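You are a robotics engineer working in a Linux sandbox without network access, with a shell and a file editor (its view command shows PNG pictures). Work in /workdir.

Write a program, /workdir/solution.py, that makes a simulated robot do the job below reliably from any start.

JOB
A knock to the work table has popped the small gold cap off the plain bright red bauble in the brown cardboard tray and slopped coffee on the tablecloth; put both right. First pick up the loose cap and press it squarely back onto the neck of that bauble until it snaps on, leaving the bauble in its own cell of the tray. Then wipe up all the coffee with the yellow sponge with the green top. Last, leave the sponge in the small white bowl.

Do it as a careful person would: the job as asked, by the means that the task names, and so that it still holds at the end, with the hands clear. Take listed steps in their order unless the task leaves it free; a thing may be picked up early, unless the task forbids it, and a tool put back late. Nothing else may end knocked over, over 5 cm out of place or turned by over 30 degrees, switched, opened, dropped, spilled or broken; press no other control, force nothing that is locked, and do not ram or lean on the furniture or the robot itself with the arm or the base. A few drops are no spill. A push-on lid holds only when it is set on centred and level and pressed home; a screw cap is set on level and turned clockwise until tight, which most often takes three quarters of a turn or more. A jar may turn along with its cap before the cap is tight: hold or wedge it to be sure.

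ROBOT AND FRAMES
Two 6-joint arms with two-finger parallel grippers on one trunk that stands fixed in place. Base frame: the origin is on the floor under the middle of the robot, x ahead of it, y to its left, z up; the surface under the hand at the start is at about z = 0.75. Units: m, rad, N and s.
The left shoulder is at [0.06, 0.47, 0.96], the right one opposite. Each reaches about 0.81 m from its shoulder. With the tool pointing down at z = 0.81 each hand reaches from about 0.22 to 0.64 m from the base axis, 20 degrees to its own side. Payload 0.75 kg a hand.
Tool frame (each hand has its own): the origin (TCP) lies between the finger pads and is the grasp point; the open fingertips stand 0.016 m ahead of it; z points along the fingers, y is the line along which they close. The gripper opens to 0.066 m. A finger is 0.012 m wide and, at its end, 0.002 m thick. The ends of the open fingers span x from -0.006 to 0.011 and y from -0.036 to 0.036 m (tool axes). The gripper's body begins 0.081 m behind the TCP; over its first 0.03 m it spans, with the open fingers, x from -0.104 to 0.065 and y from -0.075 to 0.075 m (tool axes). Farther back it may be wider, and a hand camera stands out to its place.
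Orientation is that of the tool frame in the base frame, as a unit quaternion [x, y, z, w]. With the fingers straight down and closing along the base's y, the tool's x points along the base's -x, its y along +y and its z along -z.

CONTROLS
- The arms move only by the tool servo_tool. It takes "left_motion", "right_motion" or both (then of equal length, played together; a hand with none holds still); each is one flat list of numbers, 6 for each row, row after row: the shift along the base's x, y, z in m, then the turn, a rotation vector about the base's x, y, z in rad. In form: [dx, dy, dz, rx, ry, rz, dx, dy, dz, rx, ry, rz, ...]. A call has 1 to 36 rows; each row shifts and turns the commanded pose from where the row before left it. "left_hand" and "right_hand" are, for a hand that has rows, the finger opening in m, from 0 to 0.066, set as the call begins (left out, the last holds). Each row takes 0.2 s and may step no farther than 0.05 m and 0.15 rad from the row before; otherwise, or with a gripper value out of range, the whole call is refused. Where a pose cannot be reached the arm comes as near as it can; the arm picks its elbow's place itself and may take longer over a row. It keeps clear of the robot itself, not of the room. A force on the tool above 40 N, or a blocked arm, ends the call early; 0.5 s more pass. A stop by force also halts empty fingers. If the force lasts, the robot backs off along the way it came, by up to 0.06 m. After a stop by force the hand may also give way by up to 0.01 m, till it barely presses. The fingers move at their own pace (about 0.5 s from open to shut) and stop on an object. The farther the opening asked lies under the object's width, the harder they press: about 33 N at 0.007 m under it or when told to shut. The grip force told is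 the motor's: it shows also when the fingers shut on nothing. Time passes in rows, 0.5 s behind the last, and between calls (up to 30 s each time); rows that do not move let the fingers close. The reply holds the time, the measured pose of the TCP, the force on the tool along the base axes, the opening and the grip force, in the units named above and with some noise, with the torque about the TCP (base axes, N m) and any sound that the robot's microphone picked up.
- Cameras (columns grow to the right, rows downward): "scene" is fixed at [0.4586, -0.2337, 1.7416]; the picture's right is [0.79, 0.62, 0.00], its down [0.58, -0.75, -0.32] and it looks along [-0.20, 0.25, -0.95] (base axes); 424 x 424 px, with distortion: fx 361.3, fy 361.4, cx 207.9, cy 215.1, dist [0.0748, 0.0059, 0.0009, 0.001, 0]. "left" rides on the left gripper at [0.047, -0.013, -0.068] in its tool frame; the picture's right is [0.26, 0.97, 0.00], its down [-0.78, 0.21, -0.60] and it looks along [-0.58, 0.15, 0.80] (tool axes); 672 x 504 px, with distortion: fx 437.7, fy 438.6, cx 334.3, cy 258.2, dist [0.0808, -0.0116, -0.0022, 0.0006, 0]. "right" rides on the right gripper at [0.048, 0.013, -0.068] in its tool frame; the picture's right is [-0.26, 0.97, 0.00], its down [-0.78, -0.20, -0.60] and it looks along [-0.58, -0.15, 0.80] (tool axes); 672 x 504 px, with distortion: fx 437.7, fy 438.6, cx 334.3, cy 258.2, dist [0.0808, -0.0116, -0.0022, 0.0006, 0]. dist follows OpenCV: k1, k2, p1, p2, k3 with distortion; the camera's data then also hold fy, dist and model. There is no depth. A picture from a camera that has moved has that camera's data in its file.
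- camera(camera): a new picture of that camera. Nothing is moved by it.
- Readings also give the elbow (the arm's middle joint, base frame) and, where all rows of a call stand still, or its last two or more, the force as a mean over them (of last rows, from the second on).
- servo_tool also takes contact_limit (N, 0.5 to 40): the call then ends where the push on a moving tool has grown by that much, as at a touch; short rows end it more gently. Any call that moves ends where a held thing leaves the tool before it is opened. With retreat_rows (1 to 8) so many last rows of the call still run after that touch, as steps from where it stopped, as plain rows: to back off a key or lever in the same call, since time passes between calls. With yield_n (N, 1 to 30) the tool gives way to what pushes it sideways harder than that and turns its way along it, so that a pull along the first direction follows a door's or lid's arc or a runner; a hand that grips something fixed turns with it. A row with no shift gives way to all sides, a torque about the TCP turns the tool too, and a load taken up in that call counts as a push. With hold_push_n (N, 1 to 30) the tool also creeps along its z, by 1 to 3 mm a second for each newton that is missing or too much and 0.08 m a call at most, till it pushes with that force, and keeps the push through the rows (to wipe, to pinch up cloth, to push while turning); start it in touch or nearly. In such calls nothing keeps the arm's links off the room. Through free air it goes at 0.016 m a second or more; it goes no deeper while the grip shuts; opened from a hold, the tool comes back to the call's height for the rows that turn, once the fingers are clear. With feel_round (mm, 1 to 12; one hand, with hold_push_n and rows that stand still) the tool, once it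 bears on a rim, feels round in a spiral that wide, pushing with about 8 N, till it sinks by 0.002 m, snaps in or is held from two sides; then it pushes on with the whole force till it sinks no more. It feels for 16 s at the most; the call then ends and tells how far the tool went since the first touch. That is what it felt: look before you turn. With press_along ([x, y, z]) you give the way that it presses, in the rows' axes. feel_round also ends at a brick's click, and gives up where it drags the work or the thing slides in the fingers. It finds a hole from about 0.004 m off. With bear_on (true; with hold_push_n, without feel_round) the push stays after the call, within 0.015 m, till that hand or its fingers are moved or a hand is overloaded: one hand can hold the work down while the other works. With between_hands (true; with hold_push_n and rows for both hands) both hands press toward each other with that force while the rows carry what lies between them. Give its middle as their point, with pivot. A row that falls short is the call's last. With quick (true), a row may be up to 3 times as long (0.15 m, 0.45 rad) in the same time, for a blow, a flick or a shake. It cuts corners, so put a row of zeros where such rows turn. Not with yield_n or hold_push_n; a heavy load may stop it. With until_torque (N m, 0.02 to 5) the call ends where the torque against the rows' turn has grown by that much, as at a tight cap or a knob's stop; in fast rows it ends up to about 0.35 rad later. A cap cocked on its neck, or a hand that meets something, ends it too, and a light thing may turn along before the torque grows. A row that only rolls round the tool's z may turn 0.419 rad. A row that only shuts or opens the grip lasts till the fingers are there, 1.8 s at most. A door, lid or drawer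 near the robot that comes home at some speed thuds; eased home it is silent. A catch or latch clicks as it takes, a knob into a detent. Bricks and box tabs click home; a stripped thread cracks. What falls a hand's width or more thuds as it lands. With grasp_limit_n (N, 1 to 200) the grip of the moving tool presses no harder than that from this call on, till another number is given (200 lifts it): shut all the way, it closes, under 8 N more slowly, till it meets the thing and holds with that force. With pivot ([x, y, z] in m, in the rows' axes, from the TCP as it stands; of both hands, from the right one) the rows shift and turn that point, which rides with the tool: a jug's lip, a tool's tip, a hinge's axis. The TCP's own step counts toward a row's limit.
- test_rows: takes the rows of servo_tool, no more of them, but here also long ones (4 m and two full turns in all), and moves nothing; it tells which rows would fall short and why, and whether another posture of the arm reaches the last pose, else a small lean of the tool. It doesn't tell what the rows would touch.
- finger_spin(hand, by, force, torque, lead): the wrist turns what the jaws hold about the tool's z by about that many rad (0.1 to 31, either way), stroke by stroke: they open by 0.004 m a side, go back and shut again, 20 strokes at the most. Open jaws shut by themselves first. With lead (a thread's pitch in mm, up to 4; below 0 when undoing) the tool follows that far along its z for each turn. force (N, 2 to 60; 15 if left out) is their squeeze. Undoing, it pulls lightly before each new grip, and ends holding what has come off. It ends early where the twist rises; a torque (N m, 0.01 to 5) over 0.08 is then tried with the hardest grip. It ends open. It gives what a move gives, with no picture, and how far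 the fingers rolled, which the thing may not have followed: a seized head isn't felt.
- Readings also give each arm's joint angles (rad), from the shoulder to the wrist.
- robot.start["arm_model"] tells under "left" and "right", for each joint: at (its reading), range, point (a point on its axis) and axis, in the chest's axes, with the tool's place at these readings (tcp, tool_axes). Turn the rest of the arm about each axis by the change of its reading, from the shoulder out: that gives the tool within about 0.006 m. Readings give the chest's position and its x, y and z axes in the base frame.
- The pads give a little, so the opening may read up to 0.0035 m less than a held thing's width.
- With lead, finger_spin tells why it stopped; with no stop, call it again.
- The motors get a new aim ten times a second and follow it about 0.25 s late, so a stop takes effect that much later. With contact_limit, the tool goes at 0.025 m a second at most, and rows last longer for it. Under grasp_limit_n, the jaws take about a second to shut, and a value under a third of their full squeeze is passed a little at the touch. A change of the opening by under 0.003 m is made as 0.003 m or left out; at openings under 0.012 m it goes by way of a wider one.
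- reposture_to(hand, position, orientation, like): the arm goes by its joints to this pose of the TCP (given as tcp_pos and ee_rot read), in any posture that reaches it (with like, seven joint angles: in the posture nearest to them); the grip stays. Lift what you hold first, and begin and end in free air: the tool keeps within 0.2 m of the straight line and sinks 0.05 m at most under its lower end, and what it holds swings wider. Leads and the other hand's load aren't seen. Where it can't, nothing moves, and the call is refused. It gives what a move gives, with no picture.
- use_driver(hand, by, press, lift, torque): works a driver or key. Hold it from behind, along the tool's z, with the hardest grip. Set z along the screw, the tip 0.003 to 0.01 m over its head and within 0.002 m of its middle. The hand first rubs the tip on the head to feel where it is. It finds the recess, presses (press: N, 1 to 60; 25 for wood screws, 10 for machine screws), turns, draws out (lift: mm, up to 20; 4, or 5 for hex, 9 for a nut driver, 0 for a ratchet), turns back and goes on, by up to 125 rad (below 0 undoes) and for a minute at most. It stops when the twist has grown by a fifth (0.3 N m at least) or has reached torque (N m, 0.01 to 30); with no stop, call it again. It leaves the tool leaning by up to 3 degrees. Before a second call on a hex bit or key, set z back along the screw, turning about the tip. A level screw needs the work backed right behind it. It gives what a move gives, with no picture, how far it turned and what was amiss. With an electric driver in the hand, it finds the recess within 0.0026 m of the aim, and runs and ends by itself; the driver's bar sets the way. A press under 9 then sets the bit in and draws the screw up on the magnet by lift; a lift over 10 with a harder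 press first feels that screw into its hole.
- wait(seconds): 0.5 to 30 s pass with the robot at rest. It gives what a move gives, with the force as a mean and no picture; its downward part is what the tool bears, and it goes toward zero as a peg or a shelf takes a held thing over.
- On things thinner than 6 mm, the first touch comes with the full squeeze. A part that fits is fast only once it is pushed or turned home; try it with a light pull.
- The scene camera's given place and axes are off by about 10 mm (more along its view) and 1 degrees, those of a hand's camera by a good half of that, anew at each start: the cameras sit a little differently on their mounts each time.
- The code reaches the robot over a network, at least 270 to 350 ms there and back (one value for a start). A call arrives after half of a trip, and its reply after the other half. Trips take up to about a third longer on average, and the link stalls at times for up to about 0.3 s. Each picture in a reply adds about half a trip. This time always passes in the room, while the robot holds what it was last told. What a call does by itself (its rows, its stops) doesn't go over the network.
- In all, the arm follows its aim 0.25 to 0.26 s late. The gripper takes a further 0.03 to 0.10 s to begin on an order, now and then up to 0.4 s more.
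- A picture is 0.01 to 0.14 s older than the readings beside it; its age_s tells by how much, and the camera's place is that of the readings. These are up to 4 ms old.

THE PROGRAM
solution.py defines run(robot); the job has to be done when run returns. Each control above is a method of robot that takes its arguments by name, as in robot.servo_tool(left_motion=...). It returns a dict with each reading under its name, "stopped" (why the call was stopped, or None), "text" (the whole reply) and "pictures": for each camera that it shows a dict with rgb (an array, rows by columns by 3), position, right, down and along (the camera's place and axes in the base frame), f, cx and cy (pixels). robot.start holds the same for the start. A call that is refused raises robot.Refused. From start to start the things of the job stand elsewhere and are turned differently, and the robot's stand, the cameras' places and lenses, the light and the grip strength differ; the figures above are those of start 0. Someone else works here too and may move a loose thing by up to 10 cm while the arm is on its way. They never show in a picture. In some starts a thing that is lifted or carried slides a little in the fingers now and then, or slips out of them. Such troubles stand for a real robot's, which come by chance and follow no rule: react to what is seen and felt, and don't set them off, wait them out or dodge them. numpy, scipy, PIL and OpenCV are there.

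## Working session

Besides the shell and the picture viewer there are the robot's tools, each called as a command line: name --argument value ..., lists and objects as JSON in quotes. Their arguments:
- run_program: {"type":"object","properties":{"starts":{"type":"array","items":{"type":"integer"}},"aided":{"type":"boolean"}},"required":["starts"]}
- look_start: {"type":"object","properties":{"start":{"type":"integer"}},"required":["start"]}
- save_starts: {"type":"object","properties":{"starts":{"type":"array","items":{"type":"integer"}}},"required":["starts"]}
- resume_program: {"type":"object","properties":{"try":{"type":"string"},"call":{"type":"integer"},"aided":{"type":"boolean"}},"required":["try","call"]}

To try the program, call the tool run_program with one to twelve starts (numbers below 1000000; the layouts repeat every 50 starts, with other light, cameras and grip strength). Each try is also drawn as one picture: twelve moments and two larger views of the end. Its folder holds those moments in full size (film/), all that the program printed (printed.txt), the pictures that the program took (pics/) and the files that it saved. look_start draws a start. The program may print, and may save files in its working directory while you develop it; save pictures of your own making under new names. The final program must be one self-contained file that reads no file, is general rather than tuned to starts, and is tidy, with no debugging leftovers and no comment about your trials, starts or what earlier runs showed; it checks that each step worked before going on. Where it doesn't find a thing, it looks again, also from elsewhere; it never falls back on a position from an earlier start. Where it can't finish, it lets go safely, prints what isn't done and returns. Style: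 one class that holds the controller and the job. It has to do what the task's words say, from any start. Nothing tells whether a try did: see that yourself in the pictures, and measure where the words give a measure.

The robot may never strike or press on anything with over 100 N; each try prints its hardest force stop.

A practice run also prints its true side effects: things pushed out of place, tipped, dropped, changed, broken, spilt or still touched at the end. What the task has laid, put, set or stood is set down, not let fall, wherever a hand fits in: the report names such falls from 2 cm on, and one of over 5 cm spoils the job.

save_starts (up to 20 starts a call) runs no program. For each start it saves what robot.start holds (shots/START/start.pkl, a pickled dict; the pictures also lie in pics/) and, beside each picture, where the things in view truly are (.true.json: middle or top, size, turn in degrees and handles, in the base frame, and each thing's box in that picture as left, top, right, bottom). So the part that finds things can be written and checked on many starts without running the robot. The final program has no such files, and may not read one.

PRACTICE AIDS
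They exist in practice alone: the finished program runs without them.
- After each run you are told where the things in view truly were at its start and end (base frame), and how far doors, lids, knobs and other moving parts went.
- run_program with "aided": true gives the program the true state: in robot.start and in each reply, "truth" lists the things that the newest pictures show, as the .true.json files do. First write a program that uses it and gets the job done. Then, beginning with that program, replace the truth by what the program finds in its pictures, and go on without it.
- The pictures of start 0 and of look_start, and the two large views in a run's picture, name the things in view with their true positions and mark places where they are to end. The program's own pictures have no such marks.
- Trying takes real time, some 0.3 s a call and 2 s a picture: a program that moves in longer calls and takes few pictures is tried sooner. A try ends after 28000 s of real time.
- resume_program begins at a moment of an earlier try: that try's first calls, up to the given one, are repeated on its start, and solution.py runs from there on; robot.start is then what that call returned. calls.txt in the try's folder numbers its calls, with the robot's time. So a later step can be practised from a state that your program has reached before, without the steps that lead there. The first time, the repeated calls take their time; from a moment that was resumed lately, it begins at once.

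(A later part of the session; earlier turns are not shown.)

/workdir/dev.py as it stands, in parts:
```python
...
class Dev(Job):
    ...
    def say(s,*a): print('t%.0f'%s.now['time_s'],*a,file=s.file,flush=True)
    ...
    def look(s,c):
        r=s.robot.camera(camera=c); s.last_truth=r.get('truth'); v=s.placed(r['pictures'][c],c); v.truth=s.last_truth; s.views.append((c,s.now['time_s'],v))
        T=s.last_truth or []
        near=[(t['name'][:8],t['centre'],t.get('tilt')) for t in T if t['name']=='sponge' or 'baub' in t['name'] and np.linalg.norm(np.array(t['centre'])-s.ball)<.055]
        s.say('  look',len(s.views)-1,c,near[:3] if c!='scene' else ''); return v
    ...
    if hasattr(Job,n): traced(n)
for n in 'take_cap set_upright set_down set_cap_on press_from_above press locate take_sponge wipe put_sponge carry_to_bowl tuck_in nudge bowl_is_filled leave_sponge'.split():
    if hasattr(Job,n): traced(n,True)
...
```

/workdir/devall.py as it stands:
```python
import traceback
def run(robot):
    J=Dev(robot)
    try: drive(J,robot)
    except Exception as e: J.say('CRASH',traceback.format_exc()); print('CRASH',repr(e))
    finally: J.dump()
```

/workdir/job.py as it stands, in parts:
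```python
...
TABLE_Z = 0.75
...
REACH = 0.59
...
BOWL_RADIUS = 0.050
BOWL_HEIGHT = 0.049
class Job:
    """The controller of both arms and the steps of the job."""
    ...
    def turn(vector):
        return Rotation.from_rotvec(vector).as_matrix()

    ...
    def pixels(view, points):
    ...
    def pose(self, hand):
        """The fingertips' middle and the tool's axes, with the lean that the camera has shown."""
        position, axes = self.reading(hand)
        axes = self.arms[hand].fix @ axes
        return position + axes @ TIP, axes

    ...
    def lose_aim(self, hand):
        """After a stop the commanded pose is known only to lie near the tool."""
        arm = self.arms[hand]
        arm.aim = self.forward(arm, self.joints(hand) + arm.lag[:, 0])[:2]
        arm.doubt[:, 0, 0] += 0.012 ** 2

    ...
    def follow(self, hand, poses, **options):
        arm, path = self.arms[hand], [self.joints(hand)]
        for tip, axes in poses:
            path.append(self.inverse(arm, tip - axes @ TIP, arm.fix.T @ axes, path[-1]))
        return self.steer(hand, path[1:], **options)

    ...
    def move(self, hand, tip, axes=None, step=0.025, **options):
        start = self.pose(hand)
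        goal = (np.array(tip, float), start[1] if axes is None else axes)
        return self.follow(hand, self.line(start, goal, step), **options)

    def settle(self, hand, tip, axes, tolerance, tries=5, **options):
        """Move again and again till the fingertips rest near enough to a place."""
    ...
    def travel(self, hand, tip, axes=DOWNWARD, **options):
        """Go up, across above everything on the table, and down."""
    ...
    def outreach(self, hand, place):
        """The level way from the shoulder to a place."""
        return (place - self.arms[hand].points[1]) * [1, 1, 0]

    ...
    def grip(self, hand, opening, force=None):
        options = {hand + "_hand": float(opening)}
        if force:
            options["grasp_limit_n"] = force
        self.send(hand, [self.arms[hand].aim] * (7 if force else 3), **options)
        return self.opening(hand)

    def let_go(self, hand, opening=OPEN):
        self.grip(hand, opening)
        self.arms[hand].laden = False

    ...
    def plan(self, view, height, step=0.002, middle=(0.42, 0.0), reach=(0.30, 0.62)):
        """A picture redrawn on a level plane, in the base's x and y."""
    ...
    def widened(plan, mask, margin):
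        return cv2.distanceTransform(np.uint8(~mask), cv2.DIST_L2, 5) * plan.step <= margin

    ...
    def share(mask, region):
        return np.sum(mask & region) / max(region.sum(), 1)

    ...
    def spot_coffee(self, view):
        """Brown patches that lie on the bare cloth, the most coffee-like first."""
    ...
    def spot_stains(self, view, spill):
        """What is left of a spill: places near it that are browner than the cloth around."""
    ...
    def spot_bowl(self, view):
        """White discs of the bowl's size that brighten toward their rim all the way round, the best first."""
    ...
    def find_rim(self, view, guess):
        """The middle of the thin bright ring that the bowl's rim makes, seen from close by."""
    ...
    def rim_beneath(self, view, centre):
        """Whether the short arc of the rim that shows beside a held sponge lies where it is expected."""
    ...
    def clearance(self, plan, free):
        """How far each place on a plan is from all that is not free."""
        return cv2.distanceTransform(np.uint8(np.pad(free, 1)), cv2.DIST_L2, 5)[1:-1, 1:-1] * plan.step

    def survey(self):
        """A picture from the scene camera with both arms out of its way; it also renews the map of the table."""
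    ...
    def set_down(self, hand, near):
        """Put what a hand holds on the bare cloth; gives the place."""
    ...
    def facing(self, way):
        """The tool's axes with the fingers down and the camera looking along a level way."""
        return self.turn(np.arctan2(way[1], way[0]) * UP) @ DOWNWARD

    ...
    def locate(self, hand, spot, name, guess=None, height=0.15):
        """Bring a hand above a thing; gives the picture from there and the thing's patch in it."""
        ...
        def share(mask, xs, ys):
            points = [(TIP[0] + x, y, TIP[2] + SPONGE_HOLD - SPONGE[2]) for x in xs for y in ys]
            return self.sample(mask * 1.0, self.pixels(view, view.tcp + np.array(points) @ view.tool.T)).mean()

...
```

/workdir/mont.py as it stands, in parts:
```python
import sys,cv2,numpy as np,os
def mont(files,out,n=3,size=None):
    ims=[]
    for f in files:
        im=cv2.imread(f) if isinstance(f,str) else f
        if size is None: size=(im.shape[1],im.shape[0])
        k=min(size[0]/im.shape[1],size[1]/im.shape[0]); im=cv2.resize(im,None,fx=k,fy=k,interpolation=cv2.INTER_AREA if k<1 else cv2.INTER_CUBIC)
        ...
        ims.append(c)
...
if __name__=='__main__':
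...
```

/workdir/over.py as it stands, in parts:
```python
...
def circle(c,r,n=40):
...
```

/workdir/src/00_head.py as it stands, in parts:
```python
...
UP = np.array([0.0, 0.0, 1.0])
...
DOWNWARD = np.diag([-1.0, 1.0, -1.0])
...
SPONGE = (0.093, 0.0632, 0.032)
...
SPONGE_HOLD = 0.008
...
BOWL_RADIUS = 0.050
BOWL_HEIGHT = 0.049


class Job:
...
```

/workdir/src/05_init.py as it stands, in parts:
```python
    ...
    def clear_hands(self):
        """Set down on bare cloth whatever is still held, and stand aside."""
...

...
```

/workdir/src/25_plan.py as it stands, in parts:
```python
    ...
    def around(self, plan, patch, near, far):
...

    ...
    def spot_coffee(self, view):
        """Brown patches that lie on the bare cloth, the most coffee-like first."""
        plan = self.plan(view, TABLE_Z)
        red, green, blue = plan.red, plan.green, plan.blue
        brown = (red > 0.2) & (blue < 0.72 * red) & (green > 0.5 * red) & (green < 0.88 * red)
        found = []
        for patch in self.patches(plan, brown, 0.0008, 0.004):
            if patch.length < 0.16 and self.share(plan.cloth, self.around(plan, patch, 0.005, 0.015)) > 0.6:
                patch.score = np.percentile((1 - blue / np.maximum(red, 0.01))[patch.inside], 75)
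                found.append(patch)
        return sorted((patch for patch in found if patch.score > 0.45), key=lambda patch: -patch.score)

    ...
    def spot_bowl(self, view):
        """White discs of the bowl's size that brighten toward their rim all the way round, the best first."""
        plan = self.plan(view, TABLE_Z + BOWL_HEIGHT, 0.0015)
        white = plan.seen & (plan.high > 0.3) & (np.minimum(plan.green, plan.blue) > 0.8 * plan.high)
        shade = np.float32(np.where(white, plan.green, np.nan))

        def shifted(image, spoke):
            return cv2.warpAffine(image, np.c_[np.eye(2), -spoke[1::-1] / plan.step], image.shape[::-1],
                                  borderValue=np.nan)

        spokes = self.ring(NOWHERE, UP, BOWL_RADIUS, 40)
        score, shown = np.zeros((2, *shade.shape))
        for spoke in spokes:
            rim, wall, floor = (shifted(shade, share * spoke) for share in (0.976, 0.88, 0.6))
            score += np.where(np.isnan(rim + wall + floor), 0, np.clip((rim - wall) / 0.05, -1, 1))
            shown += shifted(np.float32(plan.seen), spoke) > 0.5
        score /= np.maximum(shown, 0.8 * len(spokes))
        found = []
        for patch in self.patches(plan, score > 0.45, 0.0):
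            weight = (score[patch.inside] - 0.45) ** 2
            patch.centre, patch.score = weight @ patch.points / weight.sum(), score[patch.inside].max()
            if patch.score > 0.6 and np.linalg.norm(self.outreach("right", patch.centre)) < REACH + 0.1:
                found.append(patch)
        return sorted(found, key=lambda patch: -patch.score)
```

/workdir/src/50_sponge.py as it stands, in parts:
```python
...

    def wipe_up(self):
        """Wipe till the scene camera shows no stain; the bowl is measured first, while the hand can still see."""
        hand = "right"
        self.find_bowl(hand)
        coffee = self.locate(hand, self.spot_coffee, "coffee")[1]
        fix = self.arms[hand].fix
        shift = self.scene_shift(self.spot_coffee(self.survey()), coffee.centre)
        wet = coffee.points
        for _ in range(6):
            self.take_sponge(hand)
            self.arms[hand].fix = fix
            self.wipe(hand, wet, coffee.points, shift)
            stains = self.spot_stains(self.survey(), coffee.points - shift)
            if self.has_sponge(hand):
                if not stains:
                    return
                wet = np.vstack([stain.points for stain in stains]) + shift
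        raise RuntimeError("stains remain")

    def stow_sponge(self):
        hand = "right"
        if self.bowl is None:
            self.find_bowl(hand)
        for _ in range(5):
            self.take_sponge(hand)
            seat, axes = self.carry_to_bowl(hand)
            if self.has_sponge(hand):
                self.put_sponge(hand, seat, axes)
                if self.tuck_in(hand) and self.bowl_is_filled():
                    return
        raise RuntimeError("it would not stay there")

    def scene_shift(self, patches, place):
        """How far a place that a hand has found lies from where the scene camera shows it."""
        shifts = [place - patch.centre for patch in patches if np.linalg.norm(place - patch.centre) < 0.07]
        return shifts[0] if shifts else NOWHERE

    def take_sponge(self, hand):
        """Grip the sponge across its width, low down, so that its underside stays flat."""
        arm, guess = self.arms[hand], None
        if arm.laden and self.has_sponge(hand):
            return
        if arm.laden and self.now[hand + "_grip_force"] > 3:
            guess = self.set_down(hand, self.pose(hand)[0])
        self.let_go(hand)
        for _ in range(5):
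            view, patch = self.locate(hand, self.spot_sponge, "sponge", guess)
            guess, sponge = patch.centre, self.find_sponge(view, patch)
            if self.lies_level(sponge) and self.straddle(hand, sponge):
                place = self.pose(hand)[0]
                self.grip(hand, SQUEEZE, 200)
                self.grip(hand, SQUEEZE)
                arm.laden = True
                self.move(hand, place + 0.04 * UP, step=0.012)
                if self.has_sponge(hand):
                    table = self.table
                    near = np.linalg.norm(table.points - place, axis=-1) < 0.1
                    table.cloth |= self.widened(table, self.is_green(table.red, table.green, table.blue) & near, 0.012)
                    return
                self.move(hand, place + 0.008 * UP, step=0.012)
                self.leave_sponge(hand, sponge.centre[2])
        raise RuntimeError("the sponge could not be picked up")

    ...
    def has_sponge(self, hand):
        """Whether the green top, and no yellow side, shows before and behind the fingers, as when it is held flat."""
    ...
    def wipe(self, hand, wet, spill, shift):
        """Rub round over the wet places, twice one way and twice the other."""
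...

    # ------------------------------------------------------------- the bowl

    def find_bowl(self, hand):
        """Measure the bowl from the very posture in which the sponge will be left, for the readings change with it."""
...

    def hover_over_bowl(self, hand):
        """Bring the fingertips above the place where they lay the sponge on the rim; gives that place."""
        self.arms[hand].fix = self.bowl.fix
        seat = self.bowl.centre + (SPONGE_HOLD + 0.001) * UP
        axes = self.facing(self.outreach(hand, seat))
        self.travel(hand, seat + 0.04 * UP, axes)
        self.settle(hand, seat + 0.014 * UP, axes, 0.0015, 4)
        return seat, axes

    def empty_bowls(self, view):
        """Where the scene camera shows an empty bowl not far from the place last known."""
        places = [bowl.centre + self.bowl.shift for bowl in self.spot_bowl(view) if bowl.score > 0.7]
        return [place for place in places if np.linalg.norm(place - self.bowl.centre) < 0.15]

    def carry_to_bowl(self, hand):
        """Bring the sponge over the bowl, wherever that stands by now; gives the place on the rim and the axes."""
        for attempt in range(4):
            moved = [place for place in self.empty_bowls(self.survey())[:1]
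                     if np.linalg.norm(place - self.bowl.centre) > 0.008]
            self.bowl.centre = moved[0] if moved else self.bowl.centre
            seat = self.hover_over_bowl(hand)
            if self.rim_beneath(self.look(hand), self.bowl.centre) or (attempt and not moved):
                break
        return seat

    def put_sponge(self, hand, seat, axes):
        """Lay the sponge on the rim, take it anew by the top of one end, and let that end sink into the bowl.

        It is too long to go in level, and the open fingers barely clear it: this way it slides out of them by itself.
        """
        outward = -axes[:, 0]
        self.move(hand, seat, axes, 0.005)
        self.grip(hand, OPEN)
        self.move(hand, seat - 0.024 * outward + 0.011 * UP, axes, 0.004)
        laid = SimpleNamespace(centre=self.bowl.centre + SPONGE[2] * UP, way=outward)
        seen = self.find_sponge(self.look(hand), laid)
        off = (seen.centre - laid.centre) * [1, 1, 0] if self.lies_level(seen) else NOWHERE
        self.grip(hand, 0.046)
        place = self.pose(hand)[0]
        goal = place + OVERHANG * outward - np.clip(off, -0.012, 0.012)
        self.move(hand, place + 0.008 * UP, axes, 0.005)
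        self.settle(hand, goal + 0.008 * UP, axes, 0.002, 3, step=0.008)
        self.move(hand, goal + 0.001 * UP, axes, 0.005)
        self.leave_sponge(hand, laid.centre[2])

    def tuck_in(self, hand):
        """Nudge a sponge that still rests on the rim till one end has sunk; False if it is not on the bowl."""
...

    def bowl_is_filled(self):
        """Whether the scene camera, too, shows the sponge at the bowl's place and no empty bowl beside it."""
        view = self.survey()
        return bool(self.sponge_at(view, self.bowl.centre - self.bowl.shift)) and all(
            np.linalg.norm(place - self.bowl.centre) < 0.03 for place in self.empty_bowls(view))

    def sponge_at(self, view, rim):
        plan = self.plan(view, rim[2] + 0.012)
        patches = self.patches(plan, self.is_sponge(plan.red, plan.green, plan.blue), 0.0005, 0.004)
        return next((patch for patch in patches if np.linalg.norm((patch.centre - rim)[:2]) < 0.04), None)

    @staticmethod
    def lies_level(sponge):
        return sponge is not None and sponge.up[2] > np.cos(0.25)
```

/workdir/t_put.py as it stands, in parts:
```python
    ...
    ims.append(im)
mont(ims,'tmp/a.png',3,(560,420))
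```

```bash
cd /workdir; cat > t_near.py <<'E'
import pickle,glob,numpy as np,re,cv2
from types import SimpleNamespace
from job import *
np.set_printoptions(linewidth=200,suppress=True,precision=1)
J=Job.__new__(Job); J.arms={'right':SimpleNamespace(points=np.array([[0,0,0],[.06,-.47,.96]]))}
out=[]
for d in sorted(glob.glob('runs/046*')+glob.glob('runs/049*')+glob.glob('runs/050*')):
    V=pickle.load(open(d+'/views.pkl','rb')); v=[v for c,t,v in V if c=='scene'][0]
    B=J.spot_bowl(v); C=J.spot_coffee(v); c=C[0]
    S=J.spot_stains(v,c.points); P=np.vstack([s.points for s in S])
    allb=[(round(b.score,2)) for c_,t,w in V if c_=='scene' for b in J.spot_bowl(w)[1:]]
    print(d[-3:],'near %.0f'%(1e3*np.linalg.norm((c.points-B[0].centre)[:,:2],axis=1).min()),'stains %.0f'%(1e3*np.linalg.norm((P-B[0].centre)[:,:2],axis=1).min()),'size %.0f %.0f'%(c.length*1e3,c.width*1e3),'score %.2f'%B[0].score,'others',max(allb,default=None))
E
python t_near.py; grep -n -m3 -E '^ *(4[0-9]|5[0-9]|6[0-9])' runs/050_start244/calls.txt | cut -c1-200; awk '{print $1,$2,$3,$4,$5}' runs/050_start244/calls.txt | sed -n '30,60p' | tr '\n' ';'
```

```text
217 near 111 stains 106 size 88 82 score 0.90 others None
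225 near 237 stains 231 size 88 80 score 0.93 others None
226 near 229 stains 223 size 90 78 score 0.74 others None
227 near 110 stains 105 size 88 80 score 0.71 others None
228 near 174 stains 169 size 92 76 score 0.85 others None
229 near 214 stains 209 size 88 80 score 0.89 others None
230 near 137 stains 131 size 88 82 score 0.85 others None
231 near 141 stains 136 size 88 80 score 0.94 others None
232 near 116 stains 110 size 87 79 score 0.92 others 0.68
233 near 144 stains 139 size 88 80 score 0.83 others None
234 near 180 stains 174 size 88 82 score 0.89 others None
235 near 158 stains 153 size 88 82 score 0.91 others None
238 near 157 stains 152 size 91 76 score 0.89 others None
239 near 240 stains 235 size 86 80 score 0.73 others 0.6
240 near 93 stains 86 size 87 82 score 0.84 others 0.79
241 near 109 stains 102 size 92 77 score 0.82 others None
218 near 120 stains 115 size 88 82 score 0.95 others None
222 near 114 stains 107 size 88 82 score 0.85 others None
242 near 133 stains 129 size 89 80 score 0.78 others 0.63
243 near 178 stains 170 size 89 80 score 0.89 others None
244 near 103 stains 96 size 89 81 score 0.87 others None
246 near 128 stains 124 size 88 78 score 0.97 others None
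247 near 242 stains 236 size 108 76 score 0.69 others None
248 near 227 stains 222 size 108 74 score 0.72 others None
249 near 202 stains 197 size 90 79 score 0.86 others None
272 near 111 stains 107 size 88 82 score 0.78 others 0.65
40:40 79.4 s camera
41:41 85.1 s servo_tool
42:42 85.4 s camera
30 63.2 s servo_tool ;31 64.8 s servo_tool ;32 66.0 s servo_tool ;33 67.2 s servo_tool ;34 68.4 s servo_tool ;35 69.7 s servo_tool ;36 71.3 s servo_tool ;37 73.6 s servo_tool ;38 74.0 s camera ;39 79.1 s servo_tool ;40 79.4 s camera ;41 85.1 s servo_tool ;42 85.4 s camera ;43 89.1 s servo_tool ;44 91.1 s servo_tool ;45 93.1 s servo_tool ;46 95.2 s servo_tool ;47 95.5 s camera ;48 98.2 s servo_tool ;49 100.2 s servo_tool ;50 102.2 s servo_tool ;51 102.5 s camera ;52 105.9 s servo_tool ;53 106.2 s camera ;54 112.1 s servo_tool ;55 112.4 s camera ;56 118.8 s servo_tool ;57 119.2 s camera ;58 123.3 s servo_tool ;59 125.5 s servo_tool ;60 127.5 s servo_tool ;
```

```bash
cd /workdir; for s in 247 248; do grep -E 'spot_coffee|locate \(view' runs/050_start$s/log.txt | sed 's/way=\[[^]]*\]//g; s/  */ /g' | tail -6 | cut -c1-260; done; grep -h spot_bowl runs/049_start240/log.txt runs/049_start232/log.txt| sed 's/way=\[[^]]*\]//g; s/length=[^ ]* width=[^ ]*//g; s/  */ /g' | grep '} {' | cut -c1-200
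cat > t_cof.py <<'E'
import pickle,glob,numpy as np,re,cv2
from types import SimpleNamespace
from job import *
from mont import mont
J=Job.__new__(Job); J.arms={'right':SimpleNamespace(points=np.array([[0,0,0],[.06,-.47,.96]]))}
ims=[]
for d in ['runs/050_start247','runs/050_start248','runs/049_start240']:
    V=pickle.load(open(d+'/views.pkl','rb')); v=[v for c,t,v in V if c=='scene'][0]; im=cv2.resize(v.rgb[...,::-1],None,fx=1.4,fy=1.4)
    for c in J.spot_coffee(v)+J.spot_bowl(v):
        p=(J.pixels(v,c.centre)*1.4).astype(int); cv2.putText(im,'%.2f'%c.score,tuple(map(int,p)),0,.5,(255,0,0),2); cv2.circle(im,tuple(map(int,p)),3,(0,0,255),-1)
    ims.append(im)
mont(ims,'tmp/a.png',3,(594,594))
E
python t_cof.py
```

```text
t135 spot_coffee ({centre=[ 649. -337. 750.] length=0.108 width=0.076 score=0.678} {centre=[415.7 -42.9 750. ] length=0.08241 width=0.07933 score=0.625})
t143 spot_coffee ()
t148 spot_coffee ({centre=[409.4 -38.4 750. ] length=0.08588 width=0.08355 score=0.6383} {centre=[482.1 141.7 750. ] length=0.1302 width=0.04192 score=0.4741})
t148 locate (view {centre=[409.4 -38.4 750. ] length=0.08588 width=0.08355 score=0.6383})
t155 spot_coffee ({centre=[ 648.8 -337.7 750. ] length=0.1083 width=0.07545 score=0.6761} {centre=[416.5 -42.5 750. ] length=0.0812 width=0.07978 score=0.6243})
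t163 locate (view {centre=[ 382.1 -331.8 782. ] length=0.09475 width=0.06486 score=-0.002412})
t414 spot_coffee ({centre=[ 664. -369. 750.] length=0.108 width=0.074 score=0.6938} {centre=[422. -78. 750.] length=0.0812 width=0.0812 score=0.6459} {centre=[637. 123. 750.] length=0.1519 width=0.1519 score=0.5314})
t422 spot_coffee ()
t427 spot_coffee ({centre=[421.6 -98.4 750. ] length=0.0878 width=0.06124 score=0.6156})
t427 locate (view {centre=[421.6 -98.4 750. ] length=0.0878 width=0.06124 score=0.6156})
t434 spot_coffee ({centre=[ 664. -369. 750.] length=0.108 width=0.074 score=0.6926} {centre=[422. -78. 750.] length=0.0812 width=0.0812 score=0.6443} {centre=[637. 123. 750.] length=0.1519 width=0.1519 score=0.5313})
t442 locate (view {centre=[ 318.7 -222. 782. ] length=0.09403 width=0.06476 score=-0.001873})
t10 spot_bowl ({centre=[ 354.3 -187.4 799. ] score=0.844} {centre=[ 681.4 -200.6 799. ] score=0.7084} {centre=[ 658.1 -203. 799. ] score=0.6455})
t12 spot_bowl ({centre=[ 354.4 -187.5 799. ] score=0.8288} {centre=[ 681.7 -200.7 799. ] score=0.7248} {centre=[ 658.2 -202.5 799. ] score=0.648})
t130 spot_bowl ({centre=[ 354.3 -187.3 799. ] score=0.8932} {centre=[ 681.4 -200. 799. ] score=0.7947} {centre=[ 658.6 -202.6 799. ] score=0.6363})
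t130 spot_bowl ({centre=[ 354.3 -187.3 799. ] score=0.8932} {centre=[ 681.4 -200. 799. ] score=0.7947} {centre=[ 658.6 -202.6 799. ] score=0.6363})
t155 spot_bowl ({centre=[ 354.3 -187.5 799. ] score=0.8566} {centre=[ 681.3 -199.7 799. ] score=0.7729} {centre=[ 658.5 -203.5 799. ] score=0.6603})
t155 spot_bowl ({centre=[ 354.3 -187.5 799. ] score=0.8566} {centre=[ 681.3 -199.7 799. ] score=0.7729} {centre=[ 658.5 -203.5 799. ] score=0.6603})
t155 spot_bowl ({centre=[ 354.4 -187.4 799. ] score=0.8568} {centre=[ 681.7 -200.2 799. ] score=0.7424} {centre=[ 658.1 -203.2 799. ] score=0.6376})
t170 spot_bowl ({centre=[ 354.5 -187.4 799. ] score=0.8479} {centre=[ 681.3 -200.2 799. ] score=0.7644} {centre=[ 658.6 -203.4 799. ] score=0.647})
t172 spot_bowl ({centre=[ 354.4 -187.3 799. ] score=0.8722} {centre=[ 681.4 -199.9 799. ] score=0.7667} {centre=[ 658.6 -202.3 799. ] score=0.6308})
t259 spot_bowl ({centre=[ 354.2 -187.4 799. ] score=0.8642} {centre=[ 681.6 -200.1 799. ] score=0.7471} {centre=[ 658.6 -203. 799. ] score=0.6626} {centre=[ 298.8 -198. 799. ] score=0.6019})
t308 spot_bowl ({centre=[ 681.3 -200.5 799. ] score=0.7716} {centre=[ 658.5 -203.3 799. ] score=0.6484} {centre=[ 306.8 -198.1 799. ] score=0.6161})
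t308 spot_bowl ({centre=[ 681.3 -200.5 799. ] score=0.7716} {centre=[ 658.5 -203.3 799. ] score=0.6484} {centre=[ 306.8 -198.1 799. ] score=0.6161})
t10 spot_bowl ({centre=[ 426.9 -245.7 799. ] score=0.9208} {centre=[ 408.7 -229.6 799. ] score=0.6415})
t12 spot_bowl ({centre=[ 426.8 -245.7 799. ] score=0.9044} {centre=[ 408.9 -229.7 799. ] score=0.66} {centre=[ 385.1 -227.3 799. ] score=0.6089})
t93 spot_bowl ({centre=[ 426.9 -245.6 799. ] score=0.903} {centre=[ 409.2 -229.6 799. ] score=0.6398} {centre=[ 384.9 -226.5 799. ] score=0.6114})
t93 spot_bowl ({centre=[ 426.9 -245.6 799. ] score=0.903} {centre=[ 409.2 -229.6 799. ] score=0.6398} {centre=[ 384.9 -226.5 799. ] score=0.6114})
t126 spot_bowl ({centre=[ 426.9 -245.8 799. ] score=0.8929} {centre=[ 409. -230.1 799. ] score=0.6825})
t126 spot_bowl ({centre=[ 426.9 -245.8 799. ] score=0.8929} {centre=[ 409. -230.1 799. ] score=0.6825})
t126 spot_bowl ({centre=[ 426.8 -245.7 799. ] score=0.8674} {centre=[ 408.9 -230.3 799. ] score=0.633})
t140 spot_bowl ({centre=[ 426.8 -245.5 799. ] score=0.8977} {centre=[ 409.3 -230.5 799. ] score=0.6304})
t142 spot_bowl ({centre=[ 426.8 -245.7 799. ] score=0.9179} {centre=[ 409.3 -229.8 799. ] score=0.6272})
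t233 spot_bowl ({centre=[ 427.4 -244.7 799. ] score=0.944} {centre=[ 408.9 -229.9 799. ] score=0.641} {centre=[ 383.1 -230.4 799. ] score=0.6033})
```

View /workdir/tmp/a.png

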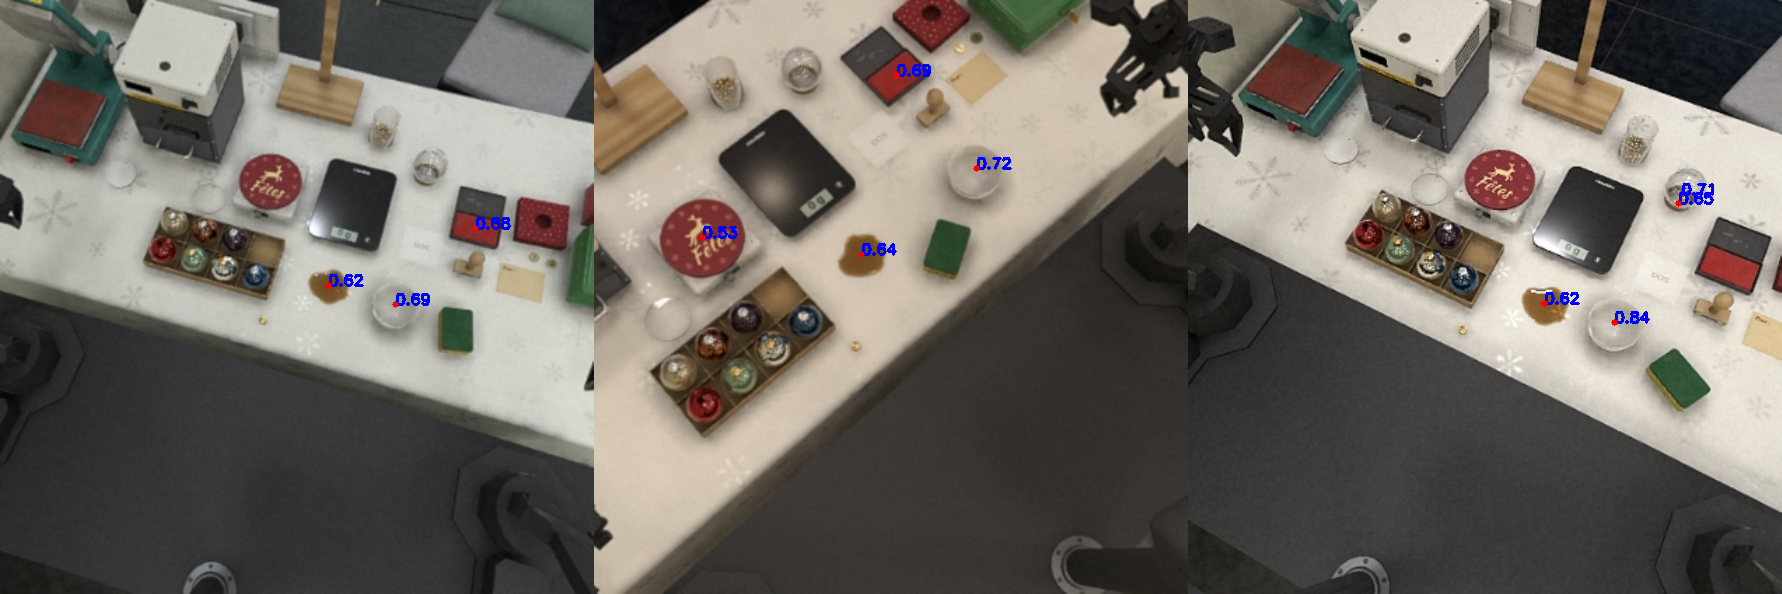

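```bash
cd /workdir; cat > t_cof.py <<'E'
import pickle,glob,numpy as np,re,cv2
from types import SimpleNamespace
from job import *
J=Job.__new__(Job); J.arms={'right':SimpleNamespace(points=np.array([[0,0,0],[.06,-.47,.96]]))}
for d in sorted(glob.glob('runs/046*')+glob.glob('runs/049*')+glob.glob('runs/050*')):
    V=pickle.load(open(d+'/views.pkl','rb')); L=open(d+'/log.txt').read().split('\n'); row=[]
    first=[i for i,(c,t,v) in enumerate(V) if c=='scene'][0]
    def hand(name):
        out=[];last=None
        for l in L:
            m=re.search(r'look (\d+) (\w+)',l)
            if m: last=(int(m.group(1)),m.group(2))
            if ' '+name+' ({' in l and '>' not in l and last[1]=='right': out.append(last[0])
        return out[:1]
    for i in [first]+hand('spot_coffee'):
        v=V[i][2]; plan=J.plan(v,TABLE_Z); red,green,blue=plan.red,plan.green,plan.blue
        brown = (red > 0.2) & (blue < 0.72 * red) & (green > 0.5 * red) & (green < 0.88 * red)
        row.append('C'+' '.join('%s%.2f'%('' if abs(c.centre[0]-.41)<.08 and abs(c.centre[1]+.08)<.1 else '!',J.share(brown,c.inside)) for c in J.spot_coffee(v)))
    for i in [first]+hand('spot_bowl'):
        v=V[i][2]; plan = J.plan(v, TABLE_Z + BOWL_HEIGHT, 0.0015)
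        white = plan.seen & (plan.high > 0.3) & (np.minimum(plan.green, plan.blue) > 0.8 * plan.high)
        row.append('B'+' '.join('%s%.2f/%.2f'%('' if b.centre[0]<.6 else '!',b.score,J.share(white,plan.seen&(np.linalg.norm(plan.points-b.centre,axis=-1)<.045))) for b in J.spot_bowl(v)[:3]))
    print(d[-3:],' | '.join(row))
E
python t_cof.py
```

```text
217 C1.00 | C0.99 !0.97 | B0.90/1.00 | B0.94/1.00
225 C1.00 | C0.99 !0.97 | B0.93/1.00 | B0.99/1.00
226 C1.00 | C0.97 !1.00 | B0.74/1.00 | B0.93/1.00
227 C1.00 !0.31 | C0.97 | B0.71/1.00 | B0.96/1.00
228 C1.00 !0.36 | C!0.95 0.98 | B0.85/1.00 | B0.98/1.00
229 C0.75 | C0.99 !0.99 !0.96 | B0.89/1.00 | B0.75/1.00 0.60/1.00
230 C0.99 | C0.96 | B0.85/1.00 | B0.80/1.00
231 C1.00 !0.30 | C0.94 | B0.94/1.00 | B0.75/1.00
232 C1.00 !0.32 | C0.98 !0.97 | B0.92/1.00 0.64/1.00 | B0.99/1.00
233 C1.00 | C0.98 | B0.83/1.00 | B0.98/1.00 0.70/1.00
234 C0.93 !0.37 | C0.98 | B0.89/1.00 | B0.95/1.00
235 C1.00 !0.30 | C0.96 | B0.91/1.00 | B0.97/1.00 0.78/1.00
238 C1.00 | C0.98 | B0.89/1.00 | B0.97/1.00
239 C1.00 !0.36 | C0.97 | B0.73/1.00 | B0.92/1.00
240 C1.00 | C!0.96 0.98 | B0.84/1.00 !0.71/0.90 !0.65/0.90 | B0.95/1.00
241 C1.00 | C0.98 !1.00 | B0.82/1.00 | B0.95/1.00
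218 C1.00 | C0.98 | B0.95/1.00 | B0.98/1.00
222 C0.98 | C0.97 !1.00 | B0.85/1.00 | B0.76/1.00
242 C1.00 | C0.98 !0.98 | B0.78/1.00 0.61/0.43 | B1.02/1.00
243 C1.00 | C0.98 | B0.89/1.00 | B0.99/1.00 0.78/1.00
244 C1.00 !0.33 | C!0.98 0.99 !0.96 | B0.87/1.00 | B0.98/1.00 0.79/1.00
246 C1.00 | C0.96 | B0.97/1.00 | B1.00/1.00
247 C!0.16 1.00 | C0.97 !1.00 | B0.69/1.00 | B0.95/1.00
248 C!0.13 1.00 !0.37 | C0.97 | B0.72/1.00 | B0.90/1.00
249 C1.00 !0.29 | C0.98 !1.00 !0.96 | B0.86/1.00 | B0.97/1.00
272 C1.00 !0.34 | C0.97 !0.97 | B0.78/1.00 0.63/0.47 | B0.92/1.00
```

```bash
cd /workdir; python - <<'E'
p='src/25_plan.py'; s=open(p).read()
s=s.replace('''            if patch.length < 0.16 and self.share(plan.cloth, self.around(plan, patch, 0.005, 0.015)) > 0.6:
''','''            solid = patch.length < min(0.16, 2.5 * patch.width) and self.share(brown, patch.inside) > 0.55
            if solid and self.share(plan.cloth, self.around(plan, patch, 0.005, 0.015)) > 0.6:
''')
s=s.replace('''"""White discs of the bowl's size that brighten''','''"""Empty white discs of the bowl's size that brighten''')
old=s[s.index("            if patch.score > 0.6 and np.linalg.norm(self.outreach(\"right\""):]
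new='''            inner = plan.seen & (np.linalg.norm(plan.points - patch.centre, axis=-1) < 0.9 * BOWL_RADIUS)
            within_reach = np.linalg.norm(self.outreach("right", patch.centre)) < REACH + 0.1
            if patch.score > 0.6 and within_reach and self.share(white, inner) > 0.95:
                found.append(patch)
        return sorted(found, key=lambda patch: -patch.score)

'''
s=s.replace(old,new); open(p,'w').write(s)

p='src/50_sponge.py'; s=open(p).read()
old=s[s.index("    def wipe_up"):s.index("    def scene_shift")]
new='''    def wipe_up(self):
        """Wipe till the scene camera shows no stain; the bowl is measured first, while the hand can still see."""
        hand = "right"
        coffee = self.locate(hand, self.spot_coffee, "coffee")[1]
        fix = self.arms[hand].fix
        shift = self.scene_shift(self.spot_coffee(self.survey()), coffee.centre)
        self.find_bowl(hand)
        wet = coffee.points
        for _ in range(6):
            if self.crowds(self.bowl.centre, wet):
                self.set_bowl_aside(hand, coffee.points)
            self.take_sponge(hand)
            self.arms[hand].fix = fix
            self.wipe(hand, wet, coffee.points, shift)
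            view = self.survey()
            self.follow_bowl(view)
            stains = self.spot_stains(view, coffee.points - shift)
            if self.has_sponge(hand):
                if not stains:
                    return
                wet = np.vstack([stain.points for stain in stains]) + shift
        raise RuntimeError("stains remain")

    def stow_sponge(self):
        hand = "right"
        if self.bowl_home is not None:
            self.shift_bowl(hand, self.bowl_home)
        for _ in range(5):
            if self.bowl is None:
                self.find_bowl(hand)
            self.take_sponge(hand)
            seat = self.carry_to_bowl(hand)
            if seat is None:
                self.bowl = None
            elif self.has_sponge(hand):
                self.put_sponge(hand, *seat)
                if self.tuck_in(hand) and not self.follow_bowl(self.survey()):
                    return
        raise RuntimeError("it would not stay there")

'''
s=s.replace(old,new)

old=s[s.index("    def take_sponge"):s.index("        for _ in range(5):\n            view, patch = self.locate(hand, self.spot_sponge")]
new='''    def free_hand(self, hand):
        """Set down whatever a hand holds; gives its place, or None."""
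        place = None
        if self.arms[hand].laden and self.now[hand + "_grip_force"] > 3:
            place = self.set_down(hand, self.pose(hand)[0])
        self.let_go(hand)
        return place

    def take_sponge(self, hand):
        """Grip the sponge across its width, low down, so that its underside stays flat."""
        arm = self.arms[hand]
        if arm.laden and self.has_sponge(hand):
            return
        guess = self.free_hand(hand)
'''
s=s.replace(old,new)
open(p,'w').write(s)
E
sed -n '/def strokes/,/def find_bowl/p' src/50_sponge.py | head -5; cat src/20_calib.py | sed -n '/def learn_lean/,/^$/p'
```

```text
    def strokes(self, hand, wet, spill, shift):
        """The way to face and the places to pass, so that the sponge covers what is wet and touches nothing."""
        table = self.table
        places = table.points + shift
        puddle = np.zeros_like(table.cloth)
    def learn_lean(self, hand, view):
        """Correct the tool's read orientation by the upright and level edges in a picture."""
        vertical = self.find_vertical(view)
        if vertical and vertical.doubt < 0.015:
            self.arms[hand].fix = self.swing(vertical.up, UP) @ self.arms[hand].fix
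            self.relocate(view, hand)
```

```bash
cd /workdir; python - <<'E'
p='src/50_sponge.py'; s=open(p).read()
old=s[s.index("    def strokes"):s.index("    # ------------------------------------------------------------- the bowl")]
new='''    @staticmethod
    def gaps(places, points):
        """The level distance from each place to the nearest of some points."""
        return cKDTree(np.reshape(points, (-1, 3))[:, :2]).query(places[..., :2])[0]

    @staticmethod
    def filled_in(stops, step):
        """The straight ways from stop to stop, as places that lie at most a step apart."""
        return np.vstack([np.linspace(start, goal, 2 + int(np.linalg.norm(goal - start) / step))[1:]
                          for start, goal in zip(stops, stops[1:])])

    def strokes(self, hand, wet, spill, shift):
        """The way to face and a round of places, so that the sponge covers what is wet and touches nothing."""
        table = self.table
        places = table.points + shift
        bare = (table.cloth | (self.gaps(places, spill) < 0.010)) & (self.gaps(places, self.bowl.centre) > BOWL_RADIUS)
        free = np.uint8(~self.widened(table, ~bare, 0.007))
        within_reach = np.linalg.norm(self.outreach(hand, places), axis=-1) < REACH
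        cells = (np.indices((61, 61, 1)).transpose(1, 2, 3, 0)[:, :, 0] - [30, 30, 0]) * table.step
        middle, plans = wet.mean(0), []
        for angle in np.radians([0, 15, -15, 30, -30, 45, -45, 60, -60, 75, -75, 90]):
            frame = self.turn(angle * UP) @ self.facing(self.outreach(hand, middle)) @ DOWNWARD
            footprint = np.uint8(np.all(np.abs(cells @ frame) <= np.array(SPONGE) / 2, axis=-1))
            allowed = places[(cv2.erode(free, footprint) > 0) & within_reach]
            if not len(allowed):
                continue
            low, high = (wet @ frame).min(0) - [0, 0.004, 0], (wet @ frame).max(0) + [0, 0.004, 0]
            near, far = sorted((min(low[0] + 0.028, high[0]), max(high[0] - 0.028, low[0])))
            corners = [(near, low[1]), (near, high[1]), (far, high[1]), (far, low[1]), (near, low[1])]
            wanted = self.filled_in(np.c_[corners, [TABLE_Z] * 5] @ frame.T, 0.009)
            misses, nearest = cKDTree(allowed).query(wanted)
            lap = allowed[nearest]
            if np.linalg.norm(lap - np.roll(lap, 1, 0), axis=1).max() < 0.025:
                offsets = np.abs((wet[:, None] - lap) @ frame) - np.array(SPONGE) / 2
                missed = np.maximum(offsets[..., :2].max(2).min(1) + 0.008, 0)
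                plans.append((misses.mean() + 3 * missed.max() + 0.003 * abs(angle), frame[:, 0], lap))
        if not plans:
            raise RuntimeError("there is no room to wipe")
        return min(plans, key=lambda plan: plan[0])[1:]

    def wipe(self, hand, wet, spill, shift):
        """Rub round over the wet places, twice one way and twice the other."""
        way, places = self.strokes(hand, wet, spill, shift)
        axes, places = self.facing(way), places + (SPONGE_HOLD - 0.004) * UP
        self.travel(hand, places[0] + 0.03 * UP, axes)
        self.move(hand, places[0] + 0.012 * UP, axes)
        for lap in (places, places, places[::-1], places[::-1]):
            stops = self.filled_in([self.pose(hand)[0], *lap, lap[0]], 0.012)
            if not self.follow(hand, [(stop, axes) for stop in stops], learn=False, rest=False):
                break
        self.move(hand, self.pose(hand)[0] + 0.04 * UP, step=0.012)

'''
s=s.replace(old,new)

old=s[s.index("    def find_bowl"):s.index("    def hover_over_bowl")]
new='''    def find_bowl(self, hand, guess=None):
        """Measure the bowl from the very posture in which the sponge will be left, for the readings change with it."""
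        self.free_hand(hand)
        for _ in range(5):
            guess = self.locate(hand, self.spot_bowl, "bowl", guess)[1].centre
            self.bowl = SimpleNamespace(centre=guess, fix=self.arms[hand].fix, measured=True)
            for _ in range(2):
                self.hover_over_bowl(hand)
                rim = self.find_rim(self.look(hand), self.bowl.centre)
                self.bowl.centre = rim.centre
            if rim.score > 1.15:
                break
        self.bowl.shift = self.scene_shift(self.spot_bowl(self.survey()), self.bowl.centre)

    def follow_bowl(self, view):
        """Whether the scene camera shows the empty bowl; if it has been moved, its new place is noted."""
        places = [bowl.centre + self.bowl.shift for bowl in self.spot_bowl(view)]
        if places and self.gaps(self.bowl.centre, places) > 0.008:
            self.bowl.centre, self.bowl.measured = places[0], False
        return bool(places)

    def set_bowl_aside(self, hand, spill):
        """Move a bowl that stands in the way of the wiping to the nearest free place."""
        if not self.bowl.measured or self.arms[hand].laden:
            self.find_bowl(hand, self.bowl.centre)
        if self.bowl_home is None:
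            self.bowl_home = self.bowl.centre
        places = self.table.points + self.bowl.shift
        from_bowl, from_spill = self.gaps(places, self.bowl.centre), self.gaps(places, spill)
        room = self.clearance(self.table, self.table.cloth | (from_bowl < BOWL_RADIUS + 0.025) | (from_spill < 0.02))
        fits = (room > BOWL_RADIUS + 0.025) & (from_spill > BOWL_LEEWAY + 0.015)
        fits &= np.linalg.norm(self.outreach(hand, places), axis=-1) < REACH - 0.03
        if not fits.any():
            raise RuntimeError("there is no room for the bowl")
        self.shift_bowl(hand, places[fits][from_bowl[fits].argmin()])

    def shift_bowl(self, hand, goal):
        """Pinch the rim at one side, and carry the bowl just above the cloth."""
        self.free_hand(hand)
        self.arms[hand].fix = self.bowl.fix
        shift = (goal - self.bowl.centre) * [1, 1, 0]
        axes = self.facing(self.outreach(hand, self.bowl.centre + shift / 2))
        hold = self.bowl.centre - (BOWL_RADIUS - 0.003) * axes[:, 1] - 0.010 * UP
        self.travel(hand, hold + 0.05 * UP, axes, **{hand + "_hand": 0.03})
        self.settle(hand, hold + 0.025 * UP, axes, 0.003, 3)
        self.move(hand, hold, axes, 0.008)
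        self.grip(hand, 0, 15)
        for stop in (hold + 0.008 * UP, hold + shift + 0.008 * UP, hold + shift):
            self.move(hand, stop, axes, 0.012)
        self.grip(hand, 0.03)
        self.move(hand, hold + shift + 0.04 * UP, axes, 0.012)
        self.find_bowl(hand, self.bowl.centre + shift)

'''
s=s.replace(old,new)

old=s[s.index("    def empty_bowls"):s.index("    def put_sponge")]
new='''    def carry_to_bowl(self, hand):
        """Bring the sponge over the bowl, wherever that stands by now; None if no camera makes sure of it."""
        for _ in range(2):
            shows = self.follow_bowl(self.survey())
            seat = self.hover_over_bowl(hand)
            if self.rim_beneath(self.look(hand), self.bowl.centre):
                return seat
        return seat if shows and self.bowl.measured else None

'''
s=s.replace(old,new)

old=s[s.index("    def bowl_is_filled"):s.index("    def sponge_at")]
new='''    def bowl_is_filled(self):
        """Whether the scene camera, too, shows the sponge at the bowl's place, and no empty bowl."""
        view = self.survey()
        return bool(self.sponge_at(view, self.bowl.centre - self.bowl.shift)) and all(
            bowl.score < 0.7 for bowl in self.spot_bowl(view))

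'''
s=s.replace(old,new)
s=s.replace("if self.tuck_in(hand) and not self.follow_bowl(self.survey()):","if self.tuck_in(hand) and self.bowl_is_filled():")
s=s.replace("            if self.crowds(self.bowl.centre, wet):","            if self.gaps(self.bowl.centre, wet) < BOWL_LEEWAY:")
s=s.replace('''        if self.bowl_home is not None:
            self.shift_bowl(hand, self.bowl_home)
''','''        if self.bowl_home is not None and self.gaps(self.bowl.centre, self.bowl_home) > 0.025:
            self.shift_bowl(hand, self.bowl_home)
''')
open(p,'w').write(s)
p='src/00_head.py'; s=open(p).read(); s=s.replace("BOWL_HEIGHT = 0.049\n","BOWL_HEIGHT = 0.049\nBOWL_LEEWAY = 0.066\n"); open(p,'w').write(s)
p='src/05_init.py'; s=open(p).read(); s=s.replace("        self.bowl = None\n","        self.bowl = None\n        self.bowl_home = None\n"); open(p,'w').write(s)
E
sed -i 's/ put_sponge carry_to_bowl/ put_sponge shift_bowl set_bowl_aside find_bowl carry_to_bowl/' devall.py
cat > devx.py <<'E'
def drive(J,robot):
    J.lose_aim('right'); J.lose_aim('left')
    sb=J.shift_bowl
    def spied(hand,goal):
        send=J.send
        def spy(h,aims,**k):
            r=send(h,aims,**k); J.look(h)
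            D={t['name'][-6:]:((np.array(t['centre'])*1e3).round().astype(int).tolist(),t.get('tilt')) for t in J.last_truth or [] if 'bowl' in t['name']}
            J.say('SHIFT tip',J.pose(h)[0]*1e3,D); return r
        J.send=spy; fb=J.find_bowl
        def stop(*a): J.__dict__.pop('send',None); J.__dict__.pop('find_bowl',None); fb(*a)
        J.find_bowl=stop
        sb(hand,goal)
    J.shift_bowl=spied
    J.wipe_up(); J.stow_sponge(); J.clear_hands()
E
cat devbase.py devall.py devx.py > dev.py; ./build.sh dev.py; python -c "import job"
```

```text
(no output)
```

resume_program --try "050_start244" --call 39 --aided true

```text
start 244: the program ran to its end; ended at 292 s after 96 calls; force stops 0; side effects: sponge is still touched; sponge was laid on the spill, not wiped over it; picture: runs/051_start244/film.png
truly, at the start (base frame, m): plain bauble middle [0.374, 0.328, 0.786], turned -90.0 degrees; sponge middle [0.344, -0.318, 0.766]; weighing bowl middle [0.415, -0.193, 0.774], turned -90.0 degrees; bauble cap middle [0.374, 0.112, 0.823], turned -90.0 degrees; bauble cap middle [0.374, 0.184, 0.823], turned -90.0 degrees; bauble cap middle [0.374, 0.256, 0.823], turned -90.0 degrees; bauble cap middle [0.446, 0.184, 0.823], turned -90.0 degrees; plain bauble middle [0.374, 0.112, 0.786], turned -90.0 degrees; plain bauble middle [0.374, 0.184, 0.786], turned -90.0 degrees; bauble cap middle [0.446, 0.256, 0.823], turned -90.0 degrees; plain bauble middle [0.374, 0.256, 0.786], turned -90.0 degrees; plain bauble middle [0.446, 0.184, 0.786], turned -90.0 degrees; bauble cap middle [0.29, 0.07, 0.759], turned -90.0 degrees; bauble tray middle [0.41, 0.22, 0.764], turned -90.0 degrees; plain bauble middle [0.446, 0.256, 0.786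], turned -90.0 degrees; bauble cap middle [0.446, 0.328, 0.823], turned -90.0 degrees
truly, at the end (base frame, m): plain bauble middle [0.373, 0.329, 0.786], turned -90.0 degrees; sponge middle [0.308, -0.501, 0.896]; weighing bowl middle [0.418, -0.186, 0.774], turned -82.0 degrees; gift card middle [0.545, -0.46, 0.75], turned -90.0 degrees; rubber stamp middle [0.54, -0.34, 0.789], turned -90.0 degrees; bauble cap middle [0.371, 0.33, 0.823], turned -90.0 degrees; coin middle [0.61, -0.52, 0.751], turned -90.0 degrees; coin middle [0.615, -0.48, 0.751], turned -90.0 degrees; bauble cap middle [0.446, 0.328, 0.823], turned -90.0 degrees; cash box lid middle [0.599, -0.675, 0.826], turned to -0.0 degrees (shut 0.0, open 105.0); bauble cap middle [0.374, 0.256, 0.823], turned -90.0 degrees; cash box middle [0.602, -0.675, 0.776], turned -90.0 degrees; plain bauble middle [0.446, 0.328, 0.786], turned -90.0 degrees; plain bauble middle [0.374, 0.256, 0.786], turned -90.0 degrees; bauble cap middle [0.446, 0.256, 0.823], turned -90.0 degrees; transfer sheet middle [0.57, -0.23, 0.751], its own corners [[0.525, -0.185, 0.75], [0.525, -0.275, 0.75], [0.615, -0.275, 0.75], [0.615, -0.185, 0.75]], 100% lying open
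truly, parts that move: kitchen scale tare button slides from 0 (shut) to 2 (open) mm: -0 at the start, -0 to -0 on the way, -0 at the end; engraver switch slides from 0 (shut) to 14 (open) mm: 0 at the start, 0 to 0 on the way, 0 at the end; turntable switch slides from 0 (shut) to 14 (open) mm: 0 at the start, 0 to 0 on the way, 0 at the end; heat press switch slides from 0 (shut) to 14 (open) mm: 0 at the start, 0 to 0 on the way, 0 at the end; cash box key turns from 0 (shut) to 90 (open) degrees: 0 at the start, 0 to 0 on the way, 0 at the end; turntable plate turns from 0 (shut) to 360 (open) degrees: 0 at the start, 0 to 0 on the way, 0 at the end; cash box lid turns from 0 (shut) to 105 (open) degrees: -0 at the start, -0 to -0 on the way, -0 at the end
CRASH RuntimeError('there is no room to wipe')
```

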